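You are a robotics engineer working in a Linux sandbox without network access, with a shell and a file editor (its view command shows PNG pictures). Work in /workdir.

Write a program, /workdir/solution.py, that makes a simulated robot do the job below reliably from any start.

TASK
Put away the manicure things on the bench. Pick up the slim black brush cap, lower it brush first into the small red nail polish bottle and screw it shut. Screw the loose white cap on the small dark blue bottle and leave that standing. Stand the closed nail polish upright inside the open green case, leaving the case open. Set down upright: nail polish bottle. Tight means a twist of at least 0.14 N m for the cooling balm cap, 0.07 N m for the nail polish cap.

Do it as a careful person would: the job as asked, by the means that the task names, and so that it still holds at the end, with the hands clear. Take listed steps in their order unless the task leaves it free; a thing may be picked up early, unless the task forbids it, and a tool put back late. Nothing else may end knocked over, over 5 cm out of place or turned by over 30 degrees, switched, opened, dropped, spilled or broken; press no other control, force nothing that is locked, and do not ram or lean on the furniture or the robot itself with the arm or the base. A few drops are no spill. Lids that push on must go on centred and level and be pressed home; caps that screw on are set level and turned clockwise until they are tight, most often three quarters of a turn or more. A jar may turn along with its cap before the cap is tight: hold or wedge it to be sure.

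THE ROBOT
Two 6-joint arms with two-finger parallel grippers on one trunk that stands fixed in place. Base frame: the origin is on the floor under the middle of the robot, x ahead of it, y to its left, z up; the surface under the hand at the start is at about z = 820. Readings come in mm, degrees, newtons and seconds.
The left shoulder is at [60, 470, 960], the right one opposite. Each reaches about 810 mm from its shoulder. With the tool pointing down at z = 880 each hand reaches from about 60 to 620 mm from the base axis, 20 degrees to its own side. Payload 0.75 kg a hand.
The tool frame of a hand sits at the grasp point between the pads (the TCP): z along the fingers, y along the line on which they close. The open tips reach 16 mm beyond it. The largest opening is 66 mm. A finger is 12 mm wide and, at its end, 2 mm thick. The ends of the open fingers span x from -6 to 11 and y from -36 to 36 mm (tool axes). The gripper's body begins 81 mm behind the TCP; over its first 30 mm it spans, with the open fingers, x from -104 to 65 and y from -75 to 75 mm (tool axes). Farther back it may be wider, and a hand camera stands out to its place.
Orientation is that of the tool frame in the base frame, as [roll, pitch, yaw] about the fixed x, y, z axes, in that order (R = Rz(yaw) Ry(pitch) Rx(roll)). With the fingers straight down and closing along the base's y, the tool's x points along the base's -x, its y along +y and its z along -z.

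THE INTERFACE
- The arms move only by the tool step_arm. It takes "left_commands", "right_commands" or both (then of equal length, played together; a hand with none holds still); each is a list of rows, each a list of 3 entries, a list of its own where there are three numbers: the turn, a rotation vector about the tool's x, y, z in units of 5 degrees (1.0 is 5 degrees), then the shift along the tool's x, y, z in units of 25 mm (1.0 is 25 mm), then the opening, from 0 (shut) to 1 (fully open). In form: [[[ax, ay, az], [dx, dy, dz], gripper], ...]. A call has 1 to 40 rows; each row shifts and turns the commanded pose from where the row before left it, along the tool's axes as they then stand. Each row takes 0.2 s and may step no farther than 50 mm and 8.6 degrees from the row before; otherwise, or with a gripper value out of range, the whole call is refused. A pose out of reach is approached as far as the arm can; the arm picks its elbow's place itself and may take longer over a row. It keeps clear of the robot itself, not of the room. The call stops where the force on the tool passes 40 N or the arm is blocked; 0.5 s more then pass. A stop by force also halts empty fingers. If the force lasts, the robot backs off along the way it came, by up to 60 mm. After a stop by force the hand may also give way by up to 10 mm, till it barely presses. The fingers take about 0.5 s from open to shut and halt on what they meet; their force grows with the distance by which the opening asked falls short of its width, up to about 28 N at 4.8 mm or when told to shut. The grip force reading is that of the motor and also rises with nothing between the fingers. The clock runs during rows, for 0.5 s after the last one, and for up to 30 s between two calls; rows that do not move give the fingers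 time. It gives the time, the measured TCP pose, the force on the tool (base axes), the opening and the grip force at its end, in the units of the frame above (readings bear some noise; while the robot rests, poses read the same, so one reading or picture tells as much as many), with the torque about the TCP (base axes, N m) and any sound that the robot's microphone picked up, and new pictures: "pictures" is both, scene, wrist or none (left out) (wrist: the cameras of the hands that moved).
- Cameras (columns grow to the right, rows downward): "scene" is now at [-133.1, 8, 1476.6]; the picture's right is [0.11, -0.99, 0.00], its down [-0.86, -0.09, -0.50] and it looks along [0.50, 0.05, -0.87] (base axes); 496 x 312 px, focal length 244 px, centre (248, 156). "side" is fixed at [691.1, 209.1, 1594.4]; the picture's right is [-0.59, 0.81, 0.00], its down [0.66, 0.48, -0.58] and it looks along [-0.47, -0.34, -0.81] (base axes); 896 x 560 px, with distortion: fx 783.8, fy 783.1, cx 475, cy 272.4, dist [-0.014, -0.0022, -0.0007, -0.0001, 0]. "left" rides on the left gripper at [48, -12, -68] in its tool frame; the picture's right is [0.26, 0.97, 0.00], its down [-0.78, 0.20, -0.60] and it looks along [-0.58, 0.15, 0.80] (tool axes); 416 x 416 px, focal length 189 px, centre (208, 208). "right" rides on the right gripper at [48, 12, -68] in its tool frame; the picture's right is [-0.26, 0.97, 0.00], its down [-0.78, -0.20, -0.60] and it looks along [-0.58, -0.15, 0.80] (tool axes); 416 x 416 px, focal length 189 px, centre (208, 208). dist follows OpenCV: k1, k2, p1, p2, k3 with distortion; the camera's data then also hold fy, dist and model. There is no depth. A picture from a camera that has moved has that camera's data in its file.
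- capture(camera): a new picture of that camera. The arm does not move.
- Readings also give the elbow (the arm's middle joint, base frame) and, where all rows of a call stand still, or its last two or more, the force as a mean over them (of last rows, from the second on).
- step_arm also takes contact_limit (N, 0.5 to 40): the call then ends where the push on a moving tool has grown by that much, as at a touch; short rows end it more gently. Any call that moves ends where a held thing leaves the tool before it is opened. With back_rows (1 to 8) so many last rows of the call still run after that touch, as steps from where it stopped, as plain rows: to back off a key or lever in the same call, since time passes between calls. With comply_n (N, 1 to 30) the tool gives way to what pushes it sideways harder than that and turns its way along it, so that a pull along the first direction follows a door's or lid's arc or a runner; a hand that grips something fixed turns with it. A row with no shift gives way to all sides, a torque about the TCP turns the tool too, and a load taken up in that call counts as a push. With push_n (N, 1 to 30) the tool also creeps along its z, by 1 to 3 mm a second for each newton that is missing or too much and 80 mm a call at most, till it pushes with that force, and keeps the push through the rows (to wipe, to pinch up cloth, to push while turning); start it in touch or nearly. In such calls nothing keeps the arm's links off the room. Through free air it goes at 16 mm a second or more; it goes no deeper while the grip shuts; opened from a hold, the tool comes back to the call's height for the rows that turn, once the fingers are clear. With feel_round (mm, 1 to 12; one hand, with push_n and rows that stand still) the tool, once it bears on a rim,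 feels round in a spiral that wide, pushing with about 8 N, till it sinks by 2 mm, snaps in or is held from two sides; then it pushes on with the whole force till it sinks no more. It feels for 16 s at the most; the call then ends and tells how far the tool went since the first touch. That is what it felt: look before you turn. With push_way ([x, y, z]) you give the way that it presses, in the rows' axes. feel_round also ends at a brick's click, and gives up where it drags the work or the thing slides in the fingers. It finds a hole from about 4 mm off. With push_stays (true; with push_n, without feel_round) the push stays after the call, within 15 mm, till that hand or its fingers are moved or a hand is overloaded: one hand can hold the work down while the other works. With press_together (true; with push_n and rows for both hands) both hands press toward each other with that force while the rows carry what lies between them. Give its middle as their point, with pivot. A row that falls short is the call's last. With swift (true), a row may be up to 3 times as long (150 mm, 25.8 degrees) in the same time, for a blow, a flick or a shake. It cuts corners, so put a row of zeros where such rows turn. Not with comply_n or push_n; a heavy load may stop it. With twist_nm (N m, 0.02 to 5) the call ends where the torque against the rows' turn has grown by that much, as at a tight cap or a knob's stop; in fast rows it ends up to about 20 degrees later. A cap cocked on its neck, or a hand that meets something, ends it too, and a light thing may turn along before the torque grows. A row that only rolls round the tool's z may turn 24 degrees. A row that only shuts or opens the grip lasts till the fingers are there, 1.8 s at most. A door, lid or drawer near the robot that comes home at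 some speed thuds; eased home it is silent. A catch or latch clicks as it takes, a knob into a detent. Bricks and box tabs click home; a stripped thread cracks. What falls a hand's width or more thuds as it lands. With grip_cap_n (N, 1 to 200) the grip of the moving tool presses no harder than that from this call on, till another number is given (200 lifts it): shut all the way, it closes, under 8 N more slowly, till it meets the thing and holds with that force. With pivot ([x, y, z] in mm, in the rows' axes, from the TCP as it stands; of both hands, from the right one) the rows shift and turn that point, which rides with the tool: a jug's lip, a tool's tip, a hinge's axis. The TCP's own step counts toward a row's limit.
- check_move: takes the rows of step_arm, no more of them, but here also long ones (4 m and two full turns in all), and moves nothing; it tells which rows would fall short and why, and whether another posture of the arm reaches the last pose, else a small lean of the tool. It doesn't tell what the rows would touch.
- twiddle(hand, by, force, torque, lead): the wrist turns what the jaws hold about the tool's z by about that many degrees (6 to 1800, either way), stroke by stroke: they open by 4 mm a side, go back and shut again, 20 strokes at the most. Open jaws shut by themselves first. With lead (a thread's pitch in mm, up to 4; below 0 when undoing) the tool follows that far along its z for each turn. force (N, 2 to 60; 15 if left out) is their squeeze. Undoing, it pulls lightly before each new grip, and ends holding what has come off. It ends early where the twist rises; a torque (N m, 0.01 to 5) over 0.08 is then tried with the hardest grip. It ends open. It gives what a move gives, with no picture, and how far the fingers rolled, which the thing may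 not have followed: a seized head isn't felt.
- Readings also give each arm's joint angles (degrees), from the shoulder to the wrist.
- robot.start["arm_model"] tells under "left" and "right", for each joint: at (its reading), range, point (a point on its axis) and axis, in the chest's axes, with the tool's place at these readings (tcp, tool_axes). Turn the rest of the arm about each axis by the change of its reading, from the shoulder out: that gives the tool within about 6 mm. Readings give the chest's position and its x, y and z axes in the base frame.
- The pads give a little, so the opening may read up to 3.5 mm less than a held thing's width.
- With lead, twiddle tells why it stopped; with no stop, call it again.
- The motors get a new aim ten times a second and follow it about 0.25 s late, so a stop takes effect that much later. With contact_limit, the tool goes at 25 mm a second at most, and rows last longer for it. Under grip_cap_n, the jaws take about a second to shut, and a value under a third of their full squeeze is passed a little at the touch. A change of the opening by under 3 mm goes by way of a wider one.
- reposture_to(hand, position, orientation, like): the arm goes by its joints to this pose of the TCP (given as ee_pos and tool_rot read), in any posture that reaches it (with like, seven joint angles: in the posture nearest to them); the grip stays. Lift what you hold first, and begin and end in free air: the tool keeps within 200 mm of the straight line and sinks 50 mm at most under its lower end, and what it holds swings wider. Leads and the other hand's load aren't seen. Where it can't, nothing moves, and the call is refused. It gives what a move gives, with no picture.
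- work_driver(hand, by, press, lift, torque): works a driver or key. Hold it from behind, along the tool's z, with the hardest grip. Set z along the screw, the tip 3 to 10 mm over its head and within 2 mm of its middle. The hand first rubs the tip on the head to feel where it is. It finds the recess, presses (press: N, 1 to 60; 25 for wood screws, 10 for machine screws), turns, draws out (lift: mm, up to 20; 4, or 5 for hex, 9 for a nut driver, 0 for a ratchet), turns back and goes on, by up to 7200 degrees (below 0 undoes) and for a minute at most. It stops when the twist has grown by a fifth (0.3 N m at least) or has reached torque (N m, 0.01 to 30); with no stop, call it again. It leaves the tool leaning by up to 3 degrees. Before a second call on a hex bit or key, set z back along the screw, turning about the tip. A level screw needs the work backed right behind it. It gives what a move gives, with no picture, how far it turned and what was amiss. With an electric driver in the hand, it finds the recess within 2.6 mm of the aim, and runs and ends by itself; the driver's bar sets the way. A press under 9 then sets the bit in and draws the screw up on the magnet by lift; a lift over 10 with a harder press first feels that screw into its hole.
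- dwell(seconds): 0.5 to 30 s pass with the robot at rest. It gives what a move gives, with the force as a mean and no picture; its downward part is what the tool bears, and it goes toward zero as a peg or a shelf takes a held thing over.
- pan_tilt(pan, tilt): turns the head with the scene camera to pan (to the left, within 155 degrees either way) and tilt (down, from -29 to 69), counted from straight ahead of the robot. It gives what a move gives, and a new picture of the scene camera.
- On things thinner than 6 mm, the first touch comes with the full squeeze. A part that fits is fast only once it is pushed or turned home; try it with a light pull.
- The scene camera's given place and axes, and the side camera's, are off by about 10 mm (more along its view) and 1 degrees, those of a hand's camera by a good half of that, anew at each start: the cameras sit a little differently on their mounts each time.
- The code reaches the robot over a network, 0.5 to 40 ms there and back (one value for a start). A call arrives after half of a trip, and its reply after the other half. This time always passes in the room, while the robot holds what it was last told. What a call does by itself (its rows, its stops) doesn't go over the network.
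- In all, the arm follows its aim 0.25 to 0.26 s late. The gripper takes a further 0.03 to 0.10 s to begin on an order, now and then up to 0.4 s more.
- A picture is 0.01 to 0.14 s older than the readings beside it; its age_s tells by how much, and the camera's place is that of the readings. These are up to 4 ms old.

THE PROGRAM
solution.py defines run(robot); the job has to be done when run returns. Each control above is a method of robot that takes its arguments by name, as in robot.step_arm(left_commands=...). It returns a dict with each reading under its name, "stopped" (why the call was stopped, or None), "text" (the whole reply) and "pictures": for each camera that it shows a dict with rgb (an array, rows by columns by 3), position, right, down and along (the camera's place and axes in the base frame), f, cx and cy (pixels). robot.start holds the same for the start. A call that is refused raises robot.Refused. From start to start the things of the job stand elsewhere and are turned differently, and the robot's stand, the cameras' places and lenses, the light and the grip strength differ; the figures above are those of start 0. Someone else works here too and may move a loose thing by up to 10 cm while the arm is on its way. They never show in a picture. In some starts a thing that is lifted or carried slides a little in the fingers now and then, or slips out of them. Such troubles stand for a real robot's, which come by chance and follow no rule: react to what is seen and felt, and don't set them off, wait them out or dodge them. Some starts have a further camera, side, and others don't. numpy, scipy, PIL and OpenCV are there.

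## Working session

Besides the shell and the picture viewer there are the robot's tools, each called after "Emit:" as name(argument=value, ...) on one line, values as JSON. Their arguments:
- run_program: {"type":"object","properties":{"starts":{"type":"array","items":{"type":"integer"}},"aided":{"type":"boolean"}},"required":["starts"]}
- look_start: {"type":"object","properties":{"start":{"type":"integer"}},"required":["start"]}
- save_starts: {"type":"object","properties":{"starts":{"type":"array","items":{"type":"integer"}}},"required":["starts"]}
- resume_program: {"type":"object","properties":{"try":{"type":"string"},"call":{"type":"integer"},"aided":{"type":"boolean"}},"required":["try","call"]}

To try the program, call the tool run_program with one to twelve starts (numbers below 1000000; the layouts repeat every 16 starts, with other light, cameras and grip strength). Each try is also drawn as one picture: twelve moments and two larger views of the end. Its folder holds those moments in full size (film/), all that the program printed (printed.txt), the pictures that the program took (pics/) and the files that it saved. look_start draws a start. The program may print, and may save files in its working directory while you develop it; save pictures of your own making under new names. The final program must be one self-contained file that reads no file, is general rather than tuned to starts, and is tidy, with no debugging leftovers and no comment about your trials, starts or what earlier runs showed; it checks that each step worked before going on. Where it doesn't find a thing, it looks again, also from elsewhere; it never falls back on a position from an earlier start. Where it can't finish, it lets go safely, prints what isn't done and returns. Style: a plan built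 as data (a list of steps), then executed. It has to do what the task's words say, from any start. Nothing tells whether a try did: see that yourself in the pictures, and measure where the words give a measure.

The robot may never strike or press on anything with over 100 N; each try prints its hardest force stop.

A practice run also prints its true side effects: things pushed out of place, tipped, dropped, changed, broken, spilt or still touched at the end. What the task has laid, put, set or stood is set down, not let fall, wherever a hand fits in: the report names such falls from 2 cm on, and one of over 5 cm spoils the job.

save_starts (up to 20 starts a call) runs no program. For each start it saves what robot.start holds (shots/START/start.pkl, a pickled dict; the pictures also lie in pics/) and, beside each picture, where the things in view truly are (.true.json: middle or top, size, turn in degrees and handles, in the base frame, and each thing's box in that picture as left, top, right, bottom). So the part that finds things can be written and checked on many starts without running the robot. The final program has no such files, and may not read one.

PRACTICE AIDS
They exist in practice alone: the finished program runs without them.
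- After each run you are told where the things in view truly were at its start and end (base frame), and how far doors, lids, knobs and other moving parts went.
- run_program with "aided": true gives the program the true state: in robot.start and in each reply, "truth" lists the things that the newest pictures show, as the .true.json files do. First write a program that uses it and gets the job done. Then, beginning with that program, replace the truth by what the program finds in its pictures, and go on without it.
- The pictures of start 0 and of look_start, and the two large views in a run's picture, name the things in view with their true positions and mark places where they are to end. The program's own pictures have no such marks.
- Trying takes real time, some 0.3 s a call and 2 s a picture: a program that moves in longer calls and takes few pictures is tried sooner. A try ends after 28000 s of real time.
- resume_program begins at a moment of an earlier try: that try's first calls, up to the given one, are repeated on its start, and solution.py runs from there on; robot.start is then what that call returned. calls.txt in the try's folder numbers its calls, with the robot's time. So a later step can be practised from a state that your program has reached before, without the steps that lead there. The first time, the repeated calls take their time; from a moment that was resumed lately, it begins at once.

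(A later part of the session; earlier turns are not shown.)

```bash
cd /workdir; cat src/a_geom.py src/c_calib.py
```

```text
"""Puts away the manicure things: closes the nail polish and the blue bottle, and stands the polish in its case.

The arms are first calibrated on pictures of the bench. Things are found and followed by fitting their
shapes to the hand cameras' pictures. PLAN, at the end of the file, lists the steps of the job.
"""
import collections
import contextlib
import copy
import itertools

import cv2
import numpy as np
from scipy.ndimage import map_coordinates
from scipy.spatial import cKDTree
from scipy.spatial.transform import Rotation

HANDS = ("left", "right")
UP = np.array([0.0, 0.0, 1.0])
DOWN = np.diag([-1.0, 1.0, -1.0])


class Trouble(Exception):
    """A step did not work out."""


# ------------------------------------------------------------------ geometry

def turn(vector):
    """Rotation matrix of a rotation vector in degrees."""
    return cv2.Rodrigues(np.radians(np.asarray(vector, float)))[0]


def turn_of(matrix):
    return Rotation.from_matrix(matrix).as_rotvec(degrees=True)


def yaw(angle):
    return turn([0, 0, angle])


def norm(vector):
    return float(np.linalg.norm(vector))


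def unit(vector):
    return np.asarray(vector, float) / (norm(vector) + 1e-12)


def wrap(angle, period=360.0):
    return (angle + period / 2) % period - period / 2


def bearing(vector):
    return float(np.degrees(np.arctan2(vector[1], vector[0])))


def angle_between(a, b):
    return float(np.degrees(np.arctan2(norm(np.cross(a, b)), np.dot(a, b))))


def swing(a, b):
    """The shortest rotation that takes direction a to direction b."""
    return turn(unit(np.cross(a, b)) * angle_between(a, b))


class Pose:
    """A rigid transform: place p in mm and axes R."""

    def __init__(self, p=(0, 0, 0), R=None):
        self.p = np.array(p, float)
        self.R = np.eye(3) if R is None else np.array(R, float)

    def __matmul__(self, other):
        return Pose(self.p + self.R @ other.p, self.R @ other.R)

    def __call__(self, points):
        return np.asarray(points, float) @ self.R.T + self.p

    def inverse(self):
        return Pose(-self.R.T @ self.p, self.R.T)

    def shifted(self, shift):
        return Pose(self.p + shift, self.R)

    def nudged(self, change):
        """This pose shifted and turned on the spot by the six numbers of a change."""
        return Pose(self.p + change[:3], turn(change[3:]) @ self.R)

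    def backed(self, distance):
        return self.shifted(-distance * self.R[:, 2])

    def toward(self, other, part):
        return Pose(self.p + part * (other.p - self.p),
                    self.R @ turn(part * turn_of(self.R.T @ other.R)))


def least_squares(residuals, x, spread, rounds=4, scale=2.0, centre=None):
    """Robust Gauss-Newton fit with a Gaussian prior; gives the fit and its covariance."""
    x = np.array(x, float)
    spread = np.asarray(spread, float)
    centre = x.copy() if centre is None else centre
    for _ in range(rounds):
        r = residuals(x)
        J = np.stack([(residuals(x + 1e-3 * e) - r) / 1e-3 for e in np.eye(len(x))], 1)
        w = 1 / (1 + (r / scale) ** 2)
        H = J.T @ (J * w[:, None]) + np.diag(spread ** -2)
        x = x - np.linalg.solve(H, J.T @ (w * r) + (x - centre) / spread ** 2)
    return x, np.linalg.inv(H)


# ---------------------------------------------------------------- kinematics

class Chain:
    """The six joints of one arm: waist, shoulder, elbow and a spherical wrist."""

    def __init__(self, model, chest):
        used = [j for j, axis in enumerate(model["axis"]) if norm(axis) > 0.5]
        self.used = used
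        points = np.array(model["point"])[used] + chest
        self.limits = np.array(model["range"])[used]
        self.shoulder = points[1]
        self.upper = norm(points[2] - points[1])
        self.fore = norm(points[4] - points[2])
        self.hand = norm(np.array(model["tcp"]) + chest - points[4])
        self.sense = np.sign(model["axis"][used[0]][2])
        rise = (points[2] - points[1])[2] / self.upper
        ahead = np.cross(model["axis"][used[1]], UP) @ (points[2] - points[1])
        self.crook = np.sign(ahead) * np.degrees(np.arccos(rise)) - model["at"][used[1]]

    def links(self, q):
        """The elbow's place, the wrist's place and the tool's pose at joint angles q."""
        s = self.sense
        R = yaw(s * q[0])
        elbow = self.shoulder + R @ turn([0, q[1] + self.crook, 0])[:, 2] * self.upper
        R = R @ turn([0, q[1] + q[2], 0])
        wrist = elbow + R[:, 2] * self.fore
        R = R @ yaw(s * q[3]) @ turn([0, q[4], 0]) @ yaw(s * q[5])
        return elbow, wrist, Pose(wrist + R[:, 2] * self.hand, R)

    def forward(self, q):
        return self.links(q)[2]

    def stretch(self, pose):
        """How far the wrist is from the arm's full stretch, in mm."""
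        return self.upper + self.fore - norm(pose.p - pose.R[:, 2] * self.hand - self.shoulder)

    def inverse(self, pose):
        """Joint angles for a pose, elbow up and wrist bent down."""
        d = pose.p - pose.R[:, 2] * self.hand - self.shoulder
        a, b, c = self.upper, self.fore, min(norm(d), self.upper + self.fore - 0.01)
        heading = bearing(d)
        bend = np.degrees(np.arccos(np.clip((c * c - a * a - b * b) / (2 * a * b), -1, 1)))
        lean = angle_between(d, UP) - np.degrees(np.arcsin(b * np.sin(np.radians(bend)) / c))
        W = (yaw(heading) @ turn([0, lean + bend, 0])).T @ pose.R
        s = self.sense
        return np.array([s * heading, lean - self.crook, bend + self.crook,
                         s * bearing(W[:, 2]), angle_between(W[:, 2], UP),
                         s * bearing([-W[2, 0], W[2, 1]])])


# --------------------------------------------------- pictures and calibration

# Joint offsets, camera place, camera turn and sag terms: how far each may be off.
CALIBRATION_SPREAD = np.array([1.2, 0.7, 0.7, 3, 2, 4] + [5] * 3 + [0.5] * 3 + [0.3, 0.2, 0.06, 0.2, 0.06])
BENCH_ABOUT = 820.0

# The straight edges of a finger's outline near its tip: x, y beyond the half opening, z.
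FINGER_EDGES = np.array([[[13.0, 12.26, -8.46], [8.09, 1.98, 15.54]],
                         [[6.5, 0.17, 15.54], [-1.72, 0.14, 15.54]],
                         [[-1.72, 0.14, 15.54], [-14.51, 3.63, -20.46]]])
FINGER_BODY = np.array([[8.1, 0, 15.6], [8.1, 2, 15.6], [-1.8, 0, 15.6], [-1.8, 2, 15.6],
                        [17.5, 21.5, -30], [17.5, 4.5, -30], [-18, 4.5, -30], [-18, 21.5, -30],
                        [22, 32, -50], [22, 6.5, -50], [-22, 6.5, -50], [-22, 32, -50]])


def finger(points, side, width):
    return (points + [0, width / 2, 0]) * [1, side, 1]


def sample(image, pixels):
    return map_coordinates(image, [pixels[..., 1], pixels[..., 0]], order=1, mode="nearest")


def find_edges(image, pixels, normals, reach, either_way=False):
    """Along each normal, the nearby place where the image rises most, and that rise."""
    t = np.arange(-reach - 2, reach + 2.01, 0.25)
    values = sample(image, pixels[:, None] + t[:, None] * normals[:, None])
    rise, t = values[:, 8:] - values[:, :-8], t[4:-4]
    rise = abs(rise) if either_way else rise
    best = np.argmax((rise * (1 - 0.3 * abs(t) / reach))[:, 4:-4], 1) + 4
    peak = rise[np.arange(len(pixels)), best]
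    weight = np.maximum(rise - 0.5 * peak[:, None], 0) * (abs(np.arange(len(t)) - best[:, None]) <= 7)
    offset = (weight * t).sum(1) / (weight.sum(1) + 1e-9)
    return pixels + normals * offset[:, None], peak


class View:
    """A picture of a hand camera, balanced so that the bench is white."""

    def __init__(self, arm, picture):
        self.arm, self.q, self.width = arm, arm.q.copy(), arm.width
        self.reading, self.given, self.f = arm.reading, camera_pose(picture), picture["f"]
        self.centre = np.array([picture["cx"], picture["cy"]]) - 0.5
        rgb = np.asarray(picture["rgb"], np.float32)
        self.size = np.array(rgb.shape[1::-1])
        upper = rgb[:rgb.shape[0] // 2].reshape(-1, 3)
        light = upper[upper.mean(1) >= np.percentile(upper.mean(1), 50)]
        self.rgb = rgb / np.median(light, 0)
        self.grey = self.rgb.mean(2)
        self.smooth = cv2.GaussianBlur(self.rgb, (0, 0), 0.8)
        self.tint = np.ptp(self.smooth, axis=2) / (self.grey + 1e-3)
        self.rough = cv2.morphologyEx(self.smooth.mean(2), cv2.MORPH_GRADIENT, np.ones((3, 3)))
        self.bench = (self.grey > 0.45) & (self.tint < 0.2)
        self.glare = np.float32(rgb.min(2) > 249)
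        self.update()

    def update(self):
        self.tool = self.arm.tool_at(self.q)
        self.camera = self.tool @ self.arm.eye()
        self.hidden = self.cover([self.tool(finger(FINGER_BODY, side, self.width)) for side in (-1, 1)])
        self.cues, self.masks = {}, {}

    def cue(self, tone):
        if tone not in self.cues:
            self.cues[tone] = tone.cue(*cv2.split(self.rgb))
        return self.cues[tone]

    def tinted(self, tone):
        if tone not in self.masks:
            self.masks[tone] = tone.test(*cv2.split(self.smooth)) & ~self.hidden
        return self.masks[tone]

    def blobs(self, tone):
        """The pixels that speak for a thing of this tone; a white one is lighter than the bench around it."""
        if not tone.either_way:
            return np.float32(self.tinted(tone))
        blue = self.smooth[..., 2]
        around = cv2.medianBlur(np.uint8(np.clip(blue * 160, 0, 255)), 51) / 160
        return np.float32(self.tinted(tone) * (around > 0.7) * np.clip((blue - around - 0.03) / 0.06, 0, 1))

    def project(self, points, camera=None):
        camera = camera or self.camera
        local = (np.asarray(points) - camera.p) @ camera.R
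        return local[..., :2] / np.maximum(local[..., 2:], 1.0) * self.f + self.centre

    def on_level(self, pixels, z, camera=None):
        """Where the rays through these pixels meet the level z."""
        camera = camera or self.camera
        flat = (np.asarray(pixels) - self.centre) / self.f
        rays = np.concatenate([flat, np.ones(flat.shape[:-1] + (1,))], -1) @ camera.R.T
        return camera.p + rays * (z - camera.p[2]) / np.minimum(rays[..., 2:], -1e-3)

    def inside(self, pixels, margin=2):
        return np.all((pixels > margin) & (pixels < self.size - 1 - margin), -1)

    def shows(self, pixels):
        """Which pixels lie in the picture and clear of the fingers."""
        shown = self.inside(pixels, 4)
        shown[shown] = ~self.hidden[tuple(np.round(pixels[shown]).astype(int).T[::-1])]
        return shown

    def sees(self, point):
        return angle_between(point - self.camera.p, self.camera.R[:, 2]) < 56

    def cover(self, clouds):
        """Mask of what some convex clouds of points hide."""
        mask = np.zeros(self.grey.shape, np.uint8)
        for cloud in clouds:
            if np.min((cloud - self.camera.p) @ self.camera.R[:, 2]) > 5:
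                cv2.fillConvexPoly(mask, cv2.convexHull(np.int32(np.round(self.project(cloud)))), 1)
        return cv2.dilate(mask, np.ones((5, 5), np.uint8)) > 0

    def behind(self, clouds):
        """This view with more of it counted as hidden."""
        view = copy.copy(self)
        view.hidden, view.masks = self.hidden | self.cover(clouds), {}
        return view

    def from_above(self, images, corner, shape, z, step=1.0):
        """Resample images on a level grid; the last result marks the cells that are seen well."""
        x, y = np.meshgrid(corner[0] + step * np.arange(shape[1]), corner[1] + step * np.arange(shape[0]))
        pixels = self.project(np.stack([x, y, np.full_like(x, z)], -1)).astype(np.float32)
        steep = np.hypot(x - self.camera.p[0], y - self.camera.p[1]) < 1.5 * (self.camera.p[2] - z)
        maps = [cv2.remap(np.float32(image), pixels[..., 0], pixels[..., 1], cv2.INTER_LINEAR)
                for image in images]
        return maps + [steep & self.inside(pixels)]


class Grain:
    """The grain of the bench top as one view shows it, at 1 mm a cell."""

    SIZE = 420

    def __init__(self, view, z):
        self.view, self.z = view, z
        self.corner = np.round(view.on_level(view.centre * [1, 0.62], z)[:2]) - self.SIZE // 2
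        clean = cv2.erode(np.uint8(view.bench), np.ones((7, 7), np.uint8))
        shade, clean, seen = view.from_above([np.log(view.rgb[..., 1:].mean(2) + 0.02), clean],
                                             self.corner, (self.SIZE,) * 2, z)
        self.valid = np.float32((clean > 0.99) & seen)
        fine, coarse = (cv2.GaussianBlur(shade * self.valid, (0, 0), s)
                        / (cv2.GaussianBlur(self.valid, (0, 0), s) + 1e-6) for s in (1.2, 4.0))
        self.image = np.clip((fine - coarse) * self.valid, -0.04, 0.04)

    def match(self, other, search, half=16):
        """Pixels of the two views that show the same spots of the bench, or None."""
        dx, dy = (self.corner - other.corner).astype(int)
        wide, found = half + search, []
        for y, x in itertools.product(range(half, self.SIZE - half, 22), repeat=2):
            u, v = x + dx, y + dy
            if min(u, v) < wide or max(u, v) >= self.SIZE - wide:
                continue
            patch = np.s_[y - half:y + half + 1, x - half:x + half + 1]
            if (self.valid[patch].mean() < 0.9
                    or other.valid[v - half:v + half + 1, u - half:u + half + 1].mean() < 0.75):
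                continue
            score = cv2.matchTemplate(other.image[v - wide:v + wide + 1, u - wide:u + wide + 1],
                                      self.image[patch], cv2.TM_CCOEFF_NORMED)
            _, best, _, (i, j) = cv2.minMaxLoc(score)
            if best < 0.6 or not (0 < i < 2 * search and 0 < j < 2 * search):
                continue
            s = score[j - 1:j + 2, i - 1:i + 2].astype(float)
            mixed = (s[2, 2] + s[0, 0] - s[0, 2] - s[2, 0]) / 4
            curve = [[s[1, 2] + s[1, 0] - 2 * best, mixed], [mixed, s[2, 1] + s[0, 1] - 2 * best]]
            if np.linalg.det(curve) > 1e-9:
                fine = -np.linalg.solve(curve, [s[1, 2] - s[1, 0], s[2, 1] - s[0, 1]]) / 2
                found.append([x, y, x + i - search + fine[0], y + j - search + fine[1]])
        if len(found) < 8:
            return None
        found = np.array(found) + np.tile(self.corner, 2)
        _, good = cv2.findHomography(found[:, :2], found[:, 2:], cv2.RANSAC, 1.2)
        if good is None or good.sum() < 8:
            return None
        found = found[good.ravel() > 0]
        z = np.full(len(found), self.z)
        return self.view.project(np.c_[found[:, :2], z]), other.view.project(np.c_[found[:, 2:], z])


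def finger_outline(view, eye):
    """Points on the fingers' straight edges (tool frame), their pixels and outward normals."""
    points, normals = [], []
    for side in (-1, 1):
        for a, b in finger(FINGER_EDGES, side, view.width):
            along = unit(np.diff(view.project([a, b], eye), axis=0)[0])
            parts = np.linspace(0.15, 0.85, 5 if a[2] == b[2] else 10)
            points += [a + part * (b - a) for part in parts]
            normals += [-side * np.array([along[1], -along[0]])] * len(parts)
    return np.array(points), view.project(points, eye), np.array(normals)


class Calibration:
    """Fits both arms' errors and the bench's height to the bench's grain and the fingers' outlines."""

    def __init__(self, arms):
        self.arms = arms
        self.z = BENCH_ABOUT
        self.views, self.matches, self.outlines = [], [], []

    def find_mount(self, arm, views):
        """Place the camera on its hand from pictures of the open, empty fingers."""
        def contrast(shift):
            eye = Pose(arm.mount.p + shift, arm.mount.R)
            total = 0.0
            for view, (points, _, normals) in zip(views, outlines):
                pixels = view.project(points, eye)
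                total += np.sum(np.minimum(sample(view.grey, pixels + 3 * normals), 0.6)
                                - np.minimum(sample(view.grey, pixels - 3 * normals), 0.6))
            return total

        outlines = [finger_outline(view, arm.mount) for view in views]
        grid = itertools.product(np.arange(-15, 16, 2.0), np.arange(-14, 15, 2.0), range(-15, 16, 5))
        arm.errors[6:9] = max(grid, key=contrast)
        for reach in (5, 3, 2):
            edges = [self.finger_edges(view, reach) for view in views]
            arm.errors, _ = least_squares(
                lambda e: np.concatenate([self.finger_misfit(edge, e) for edge in edges]),
                arm.errors, CALIBRATION_SPREAD, centre=np.zeros_like(arm.errors))
        self.outlines += edges

    @staticmethod
    def finger_edges(view, reach):
        points, pixels, normals = finger_outline(view, view.arm.eye())
        found, rise = find_edges(view.grey, pixels, normals, reach)
        good = (rise > 0.25) & (sample(view.grey, found - 2 * normals) < 0.4)
        return view, points[good], found[good], normals[good]

    @staticmethod
    def finger_misfit(edge, errors):
        view, points, found, normals = edge
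        return np.sum((view.project(points, view.arm.eye(errors)) - found) * normals, 1) / 0.5

    def add(self, views, searches=(4,)):
        """Match new views with the nearest others and fit everything anew."""
        older, kept = list(self.views), list(self.matches)
        self.views += views
        for search in searches:
            for view in views:
                view.update()
            spots = np.array([v.on_level(v.centre * [1, 0.6], self.z) for v in self.views])
            pairs = set()
            for i in range(len(older), len(self.views)):
                order = [j for j in np.argsort(np.linalg.norm(spots - spots[i], axis=1)) if j != i]
                across = [j for j in order if self.views[j].arm is not self.views[i].arm]
                pairs |= {(min(i, j), max(i, j)) for j in order[:4] + across[:1]}
            grains = {i: Grain(self.views[i], self.z) for i in set(itertools.chain(*pairs))}
            found = [(self.views[i], self.views[j], grains[i].match(grains[j], search)) for i, j in pairs]
            self.matches = kept + [match for match in found if match[2]]
            self.fit(scale=2.0 if search < 10 else 6.0, rounds=3 if search < 10 else 7)

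    def fit(self, scale, rounds):
        n = len(CALIBRATION_SPREAD)

        def misfit(x):
            errors = {arm: x[k * n:(k + 1) * n] for k, arm in enumerate(self.arms)}
            eyes = {arm: arm.eye(e) for arm, e in errors.items()}
            cameras = {v: v.arm.tool_at(v.q, errors[v.arm]) @ eyes[v.arm] for v in self.views}
            parts = [(b.project(a.on_level(in_a, x[-1], cameras[a]), cameras[b]) - in_b).ravel() / 1.5
                     for a, b, (in_a, in_b) in self.matches]
            return np.concatenate(parts + [self.finger_misfit(e, errors[e[0].arm]) for e in self.outlines])

        x = np.concatenate([arm.errors for arm in self.arms] + [[self.z]])
        x, _ = least_squares(misfit, x, np.r_[CALIBRATION_SPREAD, CALIBRATION_SPREAD, 3.0], rounds, scale,
                             centre=np.r_[np.zeros(2 * n), BENCH_ABOUT])
        for k, arm in enumerate(self.arms):
            arm.errors = x[k * n:(k + 1) * n]
        self.z = x[-1]
        for view in self.views:
            view.update()
```

```bash
cd /workdir; cat src/d_shapes.py src/e_search.py src/f_space.py
```

```text
# -------------------------------------------------------- shapes of the things

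# A colour: a test for its pixels, a value that rises across its outline, and the least such rise.
Tone = collections.namedtuple("Tone", "test cue weakest either_way", defaults=[False])

RED = Tone(lambda r, g, b: (r > 1.7 * g + 0.03) & (r > 1.45 * b), lambda r, g, b: g - r, 0.05)
BLUE = Tone(lambda r, g, b: (b > 1.22 * r + 0.02) & (b > 1.12 * g) & (r < 0.7),
            lambda r, g, b: np.minimum(r, b), 0.1)
GREEN = Tone(lambda r, g, b: (g > 1.07 * r) & (g > 1.14 * b) & (r > 0.88 * b),
             lambda r, g, b: (r + b) / 2 - g, 0.05)
BLACK = Tone(lambda r, g, b: (r + g + b < 1.0) & (abs(r - b) < 0.09) & (abs(r - g) < 0.06),
             lambda r, g, b: (r + g + b) / 3, 0.12)
WHITE = Tone(lambda r, g, b: (g > 0.3) & (abs(r - g) < 0.15 * g) & (b > 0.88 * g) & (b < 1.3 * g),
             lambda r, g, b: (r + g + b) / 3, 0.05, either_way=True)
HOLE = Tone(None, lambda r, g, b: r, 0.12)

CIRCLE = np.array([[np.cos(a), np.sin(a)] for a in np.arange(32) * np.pi / 16])


def subdivide(points, step=4.0):
    """The same polyline with its points at most a step apart."""
    points = np.asarray(points, float)
    pieces = [np.linspace(a, b, int(norm(b - a) / step) + 1, endpoint=False)
              for a, b in zip(points, points[1:])]
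    return np.vstack(pieces + [points[-1:]])


def sweep(loop, *profile):
    """The surface made by a loop that is scaled and raised as the (scale, z) pairs tell."""
    size = np.abs(loop).max()
    return np.vstack([np.c_[loop * radius / size, np.full(len(loop), z)]
                      for radius, z in subdivide(np.array(profile) * [size, 1])])


def cushion(half, bulge):
    """A square whose sides bulge outward."""
    t = np.linspace(-1, 1, 9)[:-1]
    side = np.c_[half - bulge * t * t, (half - bulge) * t]
    return np.vstack([side @ yaw(angle)[:2, :2].T for angle in (0, 90, 180, 270)])


def rounded(a, b, radius):
    """A rectangle with half sides a and b and round corners."""
    loop = radius * CIRCLE + np.sign(CIRCLE[np.arange(32) // 8 * 8 + 4]) * [a - radius, b - radius]
    return subdivide(np.r_[loop, loop[:1]], 5.0)[:-1]


class Shape:
    """A form that stands on z = 0: convex parts and upward rims, each a pair of points and tone.

    It looks the same after a turn by its period, in degrees; that of a round one is 1.
    Glossy sides mirror the bench when seen from above; then only the first part's crown shows.
    """

    def __init__(self, parts, rims=(), period=1, crown=None):
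        self.parts, self.rims, self.period = list(parts), list(rims), period
        self.crown = crown or self.parts[0]
        self.points = np.vstack([points for points, _ in parts])
        self.height = self.points[:, 2].max()
        self.radius = np.abs(self.points[:, :2]).max()
        self.middle = UP * self.height / 2

    def topped(self, cap, z):
        """This shape with a cap whose foot is at the height z."""
        def raised(items):
            return [(points + UP * z, tone) for points, tone in items]
        return Shape(self.parts + raised(cap.parts), raised(cap.rims), self.period, self.crown)


SQUARE, OBLONG = cushion(13.1, 2.4), rounded(49.7, 34, 17)
LID_HINGE = Pose([0, 34, 37.7], turn([-120, 0, 0])) @ Pose([0, -34, 0])
POLISH = Shape([(sweep(SQUARE, (0.92, 0), (1, 2), (1, 31), (0.86, 33), (0.3, 35.5)), RED)],
               [(sweep(SQUARE, (0.3, 35.5)), HOLE)], period=90)
BRUSH = Shape([(sweep(CIRCLE, (7.3, 28.3), (7.3, 58.2), (6.2, 59.7)), BLACK),
               (sweep(CIRCLE[::4], (1.5, 0), (1.7, 9)), RED)])
BALM = Shape([(sweep(CIRCLE, (15.3, 0), (15.7, 2), (15.8, 34.5), (9.6, 45.6)), BLUE),
              (sweep(CIRCLE, (8.4, 50.4), (8.4, 67.8)), BLUE)],
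             crown=(sweep(CIRCLE, (15.8, 34.5), (9.6, 45.6)), BLUE))
BALM_CAP = Shape([(sweep(CIRCLE, (11.45, 0), (11.45, 17.4)), WHITE)], [(sweep(CIRCLE, (11.45, 17.4)), WHITE)])
CASE = Shape([(sweep(OBLONG, (1, 0), (1, 35.7)), GREEN),
              (LID_HINGE(sweep(OBLONG, (1, -1.3), (1, 2.3), (0.05, 2.3))), GREEN)], period=360)


# --------------------------------------------------- fitting shapes to pictures

class Sighting:
    """How a shape at a pose should look in a view, and the edges found along that outline."""

    def __init__(self, shape, pose, view, reach):
        self.view, self.tried, self.hulls = view, 0, []
        eye = pose.inverse()(view.camera.p)
        core = shape.crown if angle_between(eye - shape.middle, UP) < 31 else shape.parts[0]
        rims = [(points, tone) for points, tone in shape.rims if points[0, 2] < eye[2] - 10]
        for points, tone in [core] + shape.parts[1:] + rims:
            pixels = np.float32(view.project(pose(points)))
            order = cv2.convexHull(pixels, returnPoints=False).ravel()
            self.hulls.append((points[order], pixels[order], tone))
        del self.hulls[len(self.hulls) * int(view.sees(pose(shape.middle))):]
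        self.parts = self.hulls[:len(shape.parts)]
        found = [[np.zeros((0, n))] for n in (3, 2, 2)]
        for k, (corners, pixels, tone) in enumerate(self.hulls):
            points, normals = self.along(corners, pixels)
            spots = view.project(pose(points))
            keep = view.shows(spots)
            if tone.either_way:
                keep &= sample(view.glare, spots + 3 * normals) < 0.5
            for j, (_, other, _) in enumerate(self.parts):
                if j != k < len(self.parts):
                    keep &= [cv2.pointPolygonTest(other, spot, True) < -1.5 for spot in spots.tolist()]
            if keep.any():
                edges, rise = find_edges(view.cue(tone), spots[keep], normals[keep], reach, tone.either_way)
                for column, values in zip(found, (points[keep], edges, normals[keep])):
                    column.append(values[rise > tone.weakest])
                self.tried += keep.sum()
        self.points, self.edges, self.normals = map(np.vstack, found)

    @staticmethod
    def along(corners, pixels):
        """Points about two pixels apart along a hull, and its outward normals there."""
        steps = np.roll(pixels, -1, 0) - pixels
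        lengths = np.linalg.norm(steps, axis=1) + 1e-6
        ends = np.r_[0, np.cumsum(lengths)]
        at = np.linspace(0.1, ends[-1], int(np.clip(ends[-1] / 2, 8, 90)), endpoint=False)
        i = np.clip(np.searchsorted(ends, at) - 1, 0, len(steps) - 1)
        part = ((at - ends[i]) / lengths[i])[:, None]
        points = corners[i] + part * (np.roll(corners, -1, 0)[i] - corners[i])
        return points, steps[i][:, ::-1] * [1, -1] / lengths[i][:, None]

    def misfit(self, pose):
        return np.sum((self.view.project(pose(self.points)) - self.edges) * self.normals, 1)

    def colour_share(self):
        """How much of what lies inside the outline has the shape's colours."""
        right, whole = np.zeros((2,) + self.view.grey.shape, bool)
        for _, pixels, tone in self.parts:
            inside = cv2.fillConvexPoly(np.zeros(whole.shape, np.uint8), np.int32(np.round(pixels)), 1) > 0
            whole |= inside & ~self.view.hidden
            right |= inside & self.view.tinted(tone)
        return right.sum() / (whole.sum() + 1)


def fit_shape(shape, views, pose, spread, reaches=(6, 3, 2), axes=np.eye(3)):
    """Fit a shape's pose to its outline in some views, and score how well they bear it out (0 to 1).

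    The spread tells how far it may shift along and turn about the given axes.
    """
    spread = np.array(spread, float)
    if shape.period == 1:
        spread[3:] *= abs(pose.R[:, 2] @ axes) < 0.95
    free, middle = np.flatnonzero(spread), pose(shape.middle)

    def posed(x):
        change = np.zeros(6)
        change[free] = x
        R = turn(axes @ change[3:]) @ pose.R
        return Pose(middle + axes @ change[:3] - R @ shape.middle, R)

    def misfit(x):
        at = posed(x)
        return np.concatenate([sighting.misfit(at) for sighting in sightings]) / 0.6

    x = np.zeros(len(free))
    for reach in reaches:
        sightings = [Sighting(shape, posed(x), view, reach) for view in views]
        if sum(len(sighting.points) for sighting in sightings) < 10:
            return pose, 0.0
        x, _ = least_squares(misfit, x, spread[free], 3, scale=reach / 2, centre=np.zeros(len(free)))
    scores = sorted((np.sum(abs(s.misfit(posed(x))) < 1) / max(s.tried, 24) * min(1, s.colour_share() / 0.45),
                     min(s.tried, 60)) for s in sightings if s.tried)
    values, weights = np.transpose(scores[len(scores) // 3:])
    return posed(x), float(values @ weights / weights.sum())


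def best_fit(shape, views, starts, spread, axes=np.eye(3), tie=0.03):
    """The best of the fits from several starting poses; an earlier start wins a near tie."""
    fits = [fit_shape(shape, views, start, spread, (7, 4, 2), axes) for start in starts]
    top = max(score for _, score in fits)
    return next(fit for fit in fits if fit[1] >= top - tie)


def better(*fits):
    return max(fits, key=lambda fit: fit[1])


# ------------------------------------------------------- searching the bench

ON_BENCH = [10, 10, 0, 0, 0, 15]  # how far a resting thing's fit may shift and turn
SEEN, SURE = 0.45, 0.7  # the scores from which a fit counts as the thing, and beyond doubt


def best_views(views, point, count=4):
    """The nearest views that show a point."""
    showing = [view for view in views if view.sees(point) and view.shows(view.project([point]))[0]]
    return sorted(showing, key=lambda view: norm(view.camera.p - point))[:count]


def likely_places(views, tone, size, z):
    """Places on the level z where the views agree on a blob of this tone and size, best first."""
    corner, cells, step = np.array([200.0, -500.0]), (334, 160), 3.0
    votes, seen = np.zeros((2,) + cells, np.float32)
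    for view in views:
        blob, hidden, near = view.from_above([view.blobs(tone), view.hidden], corner, cells, z, step)
        votes += blob * near
        seen += near * (1 - hidden)
    votes /= np.maximum(seen, 1)
    fine, middle, wide = (cv2.GaussianBlur(votes, (0, 0), size / step * scale) for scale in (0.5, 1.3, 3.5))
    blobs = fine - middle
    rows, columns = np.nonzero((blobs == cv2.dilate(blobs, np.ones((7, 7)))) & (blobs > 0.02) & (wide < 0.3))
    order = np.argsort(-(blobs * seen / (seen + 2))[rows, columns])
    return [np.r_[corner + step * np.array([columns[i], rows[i]]), z] for i in order]


def overlap_fits(shape, views, rests):
    """Shift each resting pose to where its outline holds most of its colour and least else; best first."""
    steps = np.linspace(-0.7, 0.7, 7) * shape.radius
    starts = [rest.shifted([x, y, 0]) for rest in rests for x in steps for y in steps]
    parts = [points[::7] for points, tone in shape.parts if tone is shape.parts[0][1]]
    gains = np.zeros(len(starts))
    for view in views:
        worth = ((2 * view.blobs(shape.parts[0][1]) - 1) * ~view.hidden)[::4, ::4]
        weight = norm(view.camera.p - rests[0](shape.middle)) ** 2
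        for i, start in enumerate(starts):
            inside = np.zeros(worth.shape, np.uint8)
            for points in parts:
                cv2.fillConvexPoly(inside, cv2.convexHull(np.int32(view.project(start(points)) * 4)), 1, shift=4)
            gains[i] += weight * np.sum(worth * inside)
    gains = gains.reshape(len(rests), -1)
    return [starts[i * gains.shape[1] + gains[i].argmax()] for i in np.argsort(-gains.max(1))]


def find(shape, views, bench, fallen, near, within):
    """Search some views for a shape that stands on the bench, or lies on it; gives its pose and score."""
    core, tone = shape.parts[0]
    middle = UP * (core[:, 2].min() + core[:, 2].max()) / 2
    if fallen:
        rests = [Pose(UP * shape.radius, yaw(angle) @ turn([0, 90, 0])) for angle in range(0, 360, 20)]
    else:
        rests = [Pose(R=yaw(angle)) for angle in range(0, shape.period, 15)]
    level = rests[0](middle)[2] * (1 + tone.either_way)
    places = likely_places(views, tone, shape.radius, bench + level)
    places = [place for place in places if near is None or norm((place - near)[:2]) < within]
    best = None, 0.0
    for place in places[:5]:
        nearest = best_views(views, place)
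        starts = [rest.shifted(np.r_[(place - rest(middle))[:2], bench]) for rest in rests]
        if len(starts) > 6 and nearest:
            starts = overlap_fits(shape, nearest, starts)[:4]
        fits = [fit_shape(shape, nearest[:3], start, ON_BENCH, (7, 4)) for start in starts]
        fit = fit_shape(shape, nearest, better(*fits)[0], ON_BENCH, (3, 2))
        best = better(best, fit)
        if best[1] > SURE:
            break
    return best


def clutter_cells(views, bench, things, step=6.0):
    """The spots of the bench that are taken by anything but the job's things."""
    corner, cells = np.array([280.0, -500.0]), (168, 72)
    bare, seen = np.zeros((2,) + cells)
    for view in views:
        known = view.hidden | view.cover([thing.pose(thing.shape.points) for thing in things])
        known = cv2.dilate(np.uint8(known), np.ones((5, 5)))
        plain = cv2.morphologyEx(np.uint8((view.grey > 0.72) & (view.tint < 0.12) & (view.rough < 0.08)),
                                 cv2.MORPH_OPEN, np.ones((7, 7)))
        plain, known, near = view.from_above([plain, known], corner, cells, bench + 3, step)
        bare += plain * near * (known == 0)
        seen += near * (known == 0)
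    taken = np.uint8((seen >= 2) & (bare < np.minimum(1.5, 0.3 * seen)))
    count, labels = cv2.connectedComponents(taken)
    own = cKDTree(np.vstack([thing.pose(thing.shape.points)[:, :2] for thing in things]))
    patches = [corner + step * np.argwhere(labels == label)[:, ::-1] for label in range(1, count)]
    patches = [patch for patch in patches if len(patch) >= 6 and own.query(patch)[0].max() > 48]
    spots = np.vstack(patches + [corner])
    return spots[own.query(spots)[0] > 16]


# ------------------------------------------------------------- keeping clear

LOW_CLUTTER, TALL_CLUTTER = 92.0, 185.0  # other things surely reach the first height and may reach the second


def box(x, y, z, step=12.0):
    """Points on the faces of a box."""
    axes = [np.linspace(low, high, int((high - low) / step) + 2) for low, high in (x, y, z)]
    grid = np.array(list(itertools.product(*axes)))
    return grid[np.any((grid == grid.min(0)) | (grid == grid.max(0)), 1)]


PALM = np.vstack([box((-106, -25), (-30, 30), (-124, -85)), box((-25, 25), (-75, 75), (-111, -81)),
                  box((33, 65), (-30, 30), (-111, -52)), box((-40, 40), (-40, 40), (-220, -111), 20)])
FINGER = np.vstack([subdivide([[tip, y * 2, 15.6], [x * 18, 4.5 + y * 17, -30], [x * 22, 6.5 + y * 35, -81]], 6)
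                    for x, tip in ((-1, -1.8), (0, 3.1), (1, 8.1)) for y in (0, 1)])


class Body:
    """A hand and its load as points in the tool frame, with the gaps they keep to things and to the bench."""

    def __init__(self, width, load=np.zeros((0, 3))):
        fingers = np.vstack([finger(FINGER, side, width) for side in (-1, 1)])
        self.points = np.vstack([PALM, fingers, load])
        self.gaps = np.r_[np.full(len(PALM), 11.0), 4.5 - fingers[:, 2] / 16, np.full(len(load), 4.0)]
        self.floors = np.r_[np.full(len(PALM), 10.0), np.full(len(fingers), 1.0), np.full(len(load), -9.0)]


class Space:
    """What a hand has to keep clear of: the bench, the clutter on it and some clouds of points."""

    def __init__(self, bench, clutter, clouds):
        self.bench, self.clutter, self.solids = bench, cKDTree(clutter), cKDTree(np.vstack(clouds))

    def risk(self, body, pose, comfort=14.0):
        """0 where a body has room, 1 where it barely has, BLOCKED or more where it may touch."""
        points = pose(body.points)
        heights = points[:, 2] - self.bench
        beside = self.clutter.query(points[:, :2], distance_upper_bound=40)[0] - body.gaps
        apart = self.solids.query(points, distance_upper_bound=40)[0] - body.gaps
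        room = min(apart.min(), np.min(beside[heights < LOW_CLUTTER], initial=40))
        depth = max(-room, np.max(body.floors - heights))
        if depth > 0:
            return BLOCKED + depth
        lowest = np.min(heights[beside < 3], initial=TALL_CLUTTER)
        return max(0, 1 - room / comfort) ** 2 + 3 * np.sqrt((TALL_CLUTTER - lowest) / (TALL_CLUTTER - LOW_CLUTTER))

    def room(self, places):
        """How far places on the bench lie from everything else."""
        low = self.solids.data[self.solids.data[:, 2] < self.bench + 110, :2]
        return cKDTree(np.vstack([low, self.clutter.data])).query(np.asarray(places)[..., :2])[0]


def cheapest(options, further, limit=BLOCKED):
    """Of (cost, option) pairs, the one that is cheapest once further(option) is added; or (limit, None)."""
    best = limit, None
    for cost, option in sorted(options, key=lambda pair: pair[0]):
        if cost >= best[0] - 0.03:
            break
        best = min(best, (cost + further(option), option), key=lambda pair: pair[0])
    return best
```

```bash
cd /workdir; cat src/g_world.py
```

```text
# ------------------------------------------------------ what is on the bench

OPEN, CAPPED, SCREWED, TIGHT = range(4)
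MOVED_WITHIN, FALLEN_WITHIN = 130.0, 300.0  # how far a thing is looked for that was moved, or has fallen
SLIDE = 14.0  # how far a carried thing may slide down unnoticed
PAD = 7.0  # how far beyond the TCP the fingers bear on a thing
PLAY, LEAST_PLAY = 18.0, 10.0  # how much wider than a thing the fingers open

# The hands' places for a look over the whole bench: x, y of the left, y of the right.
SURVEY = [(310, (70, -320)), (310, (200, -200)), (310, (330, -70)), (410, (330, -90)), (410, (90, -300))]
NEAR_SURVEY = [(240, (290, -90)), (240, (90, -290))]


class Grip(collections.namedtuple("Grip", "height width square play", defaults=[False, PLAY])):
    """Where the fingers take a thing: the height on its axis, the width there, and whether it has flats."""

    @property
    def opening(self):
        return self.width + self.play


class Thing:
    """One of the job's things. It rests at a pose, or an arm holds it, or it is lost from sight.

    Shared are the heights of a low and a high grip, at which two hands can hold it at once.
    It is awkward once no hand could get at it, and strayed once it has left the fingers by itself.
    """

    def __init__(self, name, shape, grip=None, shared=()):
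        self.name, self.shape, self.grip = name, shape, grip
        self.shared = [grip._replace(height=height) for height in shared]
        self.home = self.rest = self.arm = self.in_hand = self.held_at = None
        self.lost, self.awkward, self.strayed = True, False, False

    @property
    def pose(self):
        return self.arm.pose @ self.in_hand if self.arm else self.rest

    @property
    def middle(self):
        return self.pose(self.shape.middle)

    @property
    def upright(self):
        return self.pose.R[2, 2] > 0.95

    @property
    def grips(self):
        return [self.grip]

    @property
    def held_crosswise(self):
        return bool(self.arm) and self.in_hand.R[2, 2] > -0.5

    @property
    def pad_height(self):
        """The height on its axis at which the pads bear on it."""
        return self.in_hand.inverse()(UP * PAD)[2]

    @property
    def squared(self):
        """Its pose as the pads line it up: midway between them and parallel to them."""
        held, height, flat = self.in_hand, self.pad_height, np.array([1, 0, 1])
        R = swing(held.R[:, 2], held.R[:, 2] * flat) @ held.R
        return self.arm.pose @ Pose(held(UP * height) * flat - R[:, 2] * height, R)

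    def hand_to(self, arm, pose=None, grip=None):
        """Note that an arm holds it from now on, or that none does."""
        self.rest, self.held_at = pose or self.pose, grip or self.held_at
        self.arm, self.in_hand = arm, arm and arm.pose.inverse() @ self.rest


class Bottle(Thing):
    """A bottle, which takes in its cap once that is on. Seats: the heights of the cap's foot, loose and screwed."""

    def __init__(self, name, shape, grip, shared, cap, seats, torque):
        super().__init__(name, shape, grip, shared)
        self.bare, self.cap, self.seats, self.torque = shape, cap, seats, torque
        self.reach_stage(OPEN)

    def reach_stage(self, stage):
        self.stage, self.seat = stage, self.seats[stage >= SCREWED]
        self.shape = self.bare.topped(self.cap.shape, self.seat) if stage > OPEN else self.bare
        self.cap_grip = self.cap.grip._replace(height=self.cap.grip.height + self.seat)

    @property
    def grips(self):
        return [self.grip] + [self.cap_grip] * (self.stage >= SCREWED)

    @property
    def held_by_cap(self):
        return bool(self.arm) and self.held_at.width == self.cap.grip.width

    def leave_cap(self):
        """Note that the hand holds only the cap, and that the bottle has to be looked for."""
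        self.cap.hand_to(self.arm, self.pose @ Pose(UP * self.seat), self.cap.grip)
        self.hand_to(None)
        self.reach_stage(OPEN)
        self.lost = True


class World:
    """What is known about the bench and the things on it."""

    def __init__(self, rig):
        self.rig = rig
        brush = Thing("brush cap", BRUSH, Grip(45, 14.6), (33, 56))
        cap = Thing("white cap", BALM_CAP, Grip(11, 22.9), (6, 14))
        self.polish = Bottle("nail polish", POLISH, Grip(16, 26.2, square=True), (12, 27), brush, (10.0, 8.0), 0.07)
        self.balm = Bottle("blue bottle", BALM, Grip(21, 31.2), (16, 31), cap, (56.3, 53.0), 0.14)
        self.case = Thing("green case", CASE)
        self.z, self.clutter, self.surveys = BENCH_ABOUT, None, 0

    @property
    def things(self):
        bottles = [self.polish, self.balm]
        return bottles + [bottle.cap for bottle in bottles if bottle.stage == OPEN] + [self.case]

    @property
    def placed(self):
        return [thing for thing in self.things if thing.pose]

    def load(self, arm):
        return next((thing for thing in self.things if thing.arm is arm), None)

    def body(self, arm):
        thing = self.load(arm)
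        if not thing:
            return Body(max(arm.width, arm.grip))
        points = thing.pose(thing.shape.points[::5])
        return Body(arm.width, arm.pose.inverse()(np.vstack([points, points - UP * SLIDE])))

    def space(self, arm=None, without=(), more=()):
        """The obstacles, less some things; for an arm, with the other hand and less its own load."""
        clouds = [thing.pose(thing.shape.points) for thing in self.placed
                  if thing not in without and not (arm and thing.arm is arm)]
        if arm:
            other = self.rig.other(arm)
            clouds.append(other.pose(Body(other.width).points))
        return Space(self.z, self.clutter, clouds + list(more))

    def look(self, arm):
        other = self.rig.other(arm)
        return self.rig.look(arm).behind([other.pose(finger(FINGER_BODY, side, other.width)) for side in (-1, 1)])

    def survey(self, arms, stops=NEAR_SURVEY + SURVEY):
        """Look over the bench with some hands, each time from other places."""
        views, tilted = [], turn([0, -20, 0]) @ DOWN
        shift = yaw(137 * self.surveys)[:, 0] * 30 * bool(self.surveys)
        self.surveys += 1
        for arm in arms:
            arm.grip = arm.grip if self.load(arm) else FULL_OPEN
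        for x, y in stops:
            self.rig.move({arm: Pose(shift + [x, y[arm.side < 0], self.z + 210], tilted) for arm in arms}, 170, 2)
            views += [self.rig.look(arm) for arm in arms]
        return views

    def calibrate(self):
        """Fit the arms' errors to pictures from many postures, and find everything in the same pictures."""
        views, close = self.survey(self.rig.arms, SURVEY), []
        for roll, width in ((-100, FULL_OPEN), (0, 45), (100, FULL_OPEN)):
            for arm in self.rig.arms:
                arm.grip = width
            self.rig.move({arm: arm.facing([350, 200 * arm.side, self.z + 160], roll=-arm.side * roll)
                           for arm in self.rig.arms}, 170, 2)
            close += [self.rig.look(arm) for arm in self.rig.arms]
        calibration = Calibration(self.rig.arms)
        for arm in self.rig.arms:
            arm.align([view for view in views + close if view.arm is arm])
            calibration.find_mount(arm, [view for view in close if view.arm is arm])
        calibration.add(views + close, (28, 4))
        self.z = calibration.z
        views += close
        for _ in range(3):
            if all([self.search(thing, views, SEEN) for thing in self.things if thing.lost]):
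                self.clutter = clutter_cells(views, self.z, self.things)
                return
            views += self.survey(self.rig.arms)
        raise Trouble("not all the things are to be seen")

    def views_of(self, thing, views):
        """The views, with whatever stands before the thing counted as hidden."""
        def nearer(view):
            return [other.pose(points) for other in self.placed for points, _ in other.shape.parts
                    if other is not thing and not other.lost
                    and norm(other.pose(points.mean(0)) - view.camera.p) < norm(thing.middle - view.camera.p)]
        return [view.behind(nearer(view)) for view in views]

    def confirm(self, thing, views):
        """Fit a resting thing anew; it is lost if the views show it neither there nor nearby."""
        was, middle = thing.pose, thing.middle
        angles = (0, 180) if not thing.upright else (0, -30, 30) if thing.shape.period == 90 else (0,)
        starts = [Pose(middle, yaw(angle) @ was.R) @ Pose(-thing.shape.middle) for angle in angles]
        pose, score = best_fit(thing.shape, self.views_of(thing, views), starts, ON_BENCH)
        thing.rest, thing.lost = (was, True) if score < SEEN else (pose, False)
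        if score < SURE:
            self.search(thing, views, max(SURE, score + 0.15), MOVED_WITHIN)
        if thing.lost or norm(thing.middle - middle) > 12 or thing.pose.R[:, 2] @ was.R[:, 2] < 0.8:
            raise Trouble(f"the {thing.name} is not as it was")
        return norm(thing.middle - middle)

    def confirm_held(self, thing, views):
        """Fit anew how a thing sits in the fingers: as it was gripped, or slid, unless the views show otherwise."""
        thing.hand_to(thing.arm, thing.squared)
        tool, views = thing.arm.pose, self.views_of(thing, views)
        way = tool.R[:, 2] if thing.held_crosswise else -thing.pose.R[:, 2]
        room = np.clip(thing.shape.height - thing.pad_height, 1, 36)
        starts = [thing.pose.shifted(way * slide) for slide in np.arange(0, room, 7)]
        pose, score = best_fit(thing.shape, views, starts, [3, 0.7, 5, 1, 5, 3], tool.R, tie=0.1)
        if score < 0.8:
            self.check_swing(thing, views, starts[:3], max(SEEN, score + 0.2))
        if score < 0.75 * SEEN or not thing.arm.holds(thing.held_at):
            raise Trouble(f"the {thing.name} can't be made out in the fingers")
        moved = pose(thing.shape.middle) - thing.middle
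        slide = moved @ way * (abs(moved @ way) > 2.8)
        if abs((moved - slide * way) @ tool.R[:, 2]) < 2.8:
            plain = thing.pose.shifted(way * slide)
            pose = fit_shape(thing.shape, views, plain, [3, 0.7, 0, 1, 5, 3], (7, 4, 2), tool.R)[0]
            if norm(pose.p - plain.p) < 2.2 and angle_between(pose.R[:, 2], plain.R[:, 2]) < 6:
                aside = fit_shape(thing.shape, views, plain, [3, 0.5, 2, 0, 0, 0], (7, 4, 2), tool.R)[0].p - plain.p
                pose = plain.shifted(tool.R[:, 0] * np.clip(aside @ tool.R[:, 0], -2, 2))
        thing.hand_to(thing.arm, pose)

    @staticmethod
    def check_swing(thing, views, starts, least):
        """Note it as a trouble if the views show that a thing has swung between the pads."""
        pads = thing.arm.pose @ Pose(UP * PAD)
        swings = [pads @ Pose(R=turn([0, angle, 0])) @ pads.inverse() for angle in (18, -18, 36, -36, 54, -54)]
        pose, score = best_fit(thing.shape, views, [swung @ start for start in starts for swung in swings],
                               [5, 0.7, 5, 1, 10, 3], pads.R)
        if score > least:
            thing.hand_to(thing.arm, pose)
            raise Trouble(f"the {thing.name} has swung in the fingers")

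    def confirm_pair(self, bottle, views):
        """Fit a bottle and the cap held over it. A second view is first shifted to agree on the bottle's place."""
        cap = bottle.cap
        self.confirm_held(cap, views)
        self.confirm(bottle, views[:1])
        if len(views) > 1:
            pose, score = fit_shape(bottle.shape, self.views_of(bottle, views[1:]), bottle.pose, [2, 2, 2, 0, 0, 0])
            if score > SURE:
                views[1].camera = views[1].camera.shifted(bottle.pose.p - pose.p)
                cap.hand_to(cap.arm, fit_shape(cap.shape, self.views_of(cap, views), cap.pose,
                                               [3, 0.5, 3, 0, 0, 0], (5, 3, 2), cap.arm.pose.R)[0])

    def locate(self, shape, views, near, within):
        """The pose and score of a shape that stands or lies near a pose, or anywhere."""
        standing = find(shape, views, self.z, False, near and near.p, within)
        if standing[1] >= SURE or shape is CASE:
            return standing
        return better(standing, find(shape, views, self.z, True, near and near.p, within))

    def recognise(self, bottle, views):
        """Tell anew whether a resting bottle has its cap on, by which of its two shapes fits the views better."""
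        bare, capped = (self.locate(shape, views, bottle.pose, FALLEN_WITHIN)[1]
                        for shape in (bottle.bare, bottle.bare.topped(bottle.cap.shape, bottle.seat)))
        if bottle.stage > OPEN and bare > max(SURE, capped + 0.12):
            bottle.reach_stage(OPEN)
            bottle.cap.lost = True
        elif bottle.stage == OPEN and capped > max(SURE, bare + 0.05):
            bottle.reach_stage(CAPPED)

    def find_all(self, views):
        """Find anew whatever no hand holds."""
        for bottle in (self.polish, self.balm):
            if not bottle.arm and not bottle.cap.arm:
                self.recognise(bottle, views)
        for thing in self.things:
            if not thing.arm:
                self.search(thing, views, *((SEEN, FALLEN_WITHIN) if thing.lost else (SURE, MOVED_WITHIN)))

    def search(self, thing, views, least, within=FALLEN_WITHIN):
        """Look for a thing in some views; tells whether it was found."""
        pose, score = self.locate(thing.shape, views, thing.pose, within)
        if score >= least:
            thing.rest, thing.lost = pose, False
            if thing.home is None or thing.upright and not thing.held_at:
                thing.home = pose.p
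        return score >= least
```

```bash
cd /workdir; cat src/*.py > solution.py; python3 -m py_compile solution.py; rm -rf dev/src_051; cp -r src dev/src_051; md5sum solution.py; grep -nE "truth|open\(|pickle|imwrite|log\(" solution.py; python3 -m pyflakes solution.py 2>/dev/null; awk 'length>120' solution.py | wc -l
```

```text
0c178f0b107290dac7eb714899b99ffa  solution.py
530:        shade, clean, seen = view.from_above([np.log(view.rgb[..., 1:].mean(2) + 0.02), clean],
0
```

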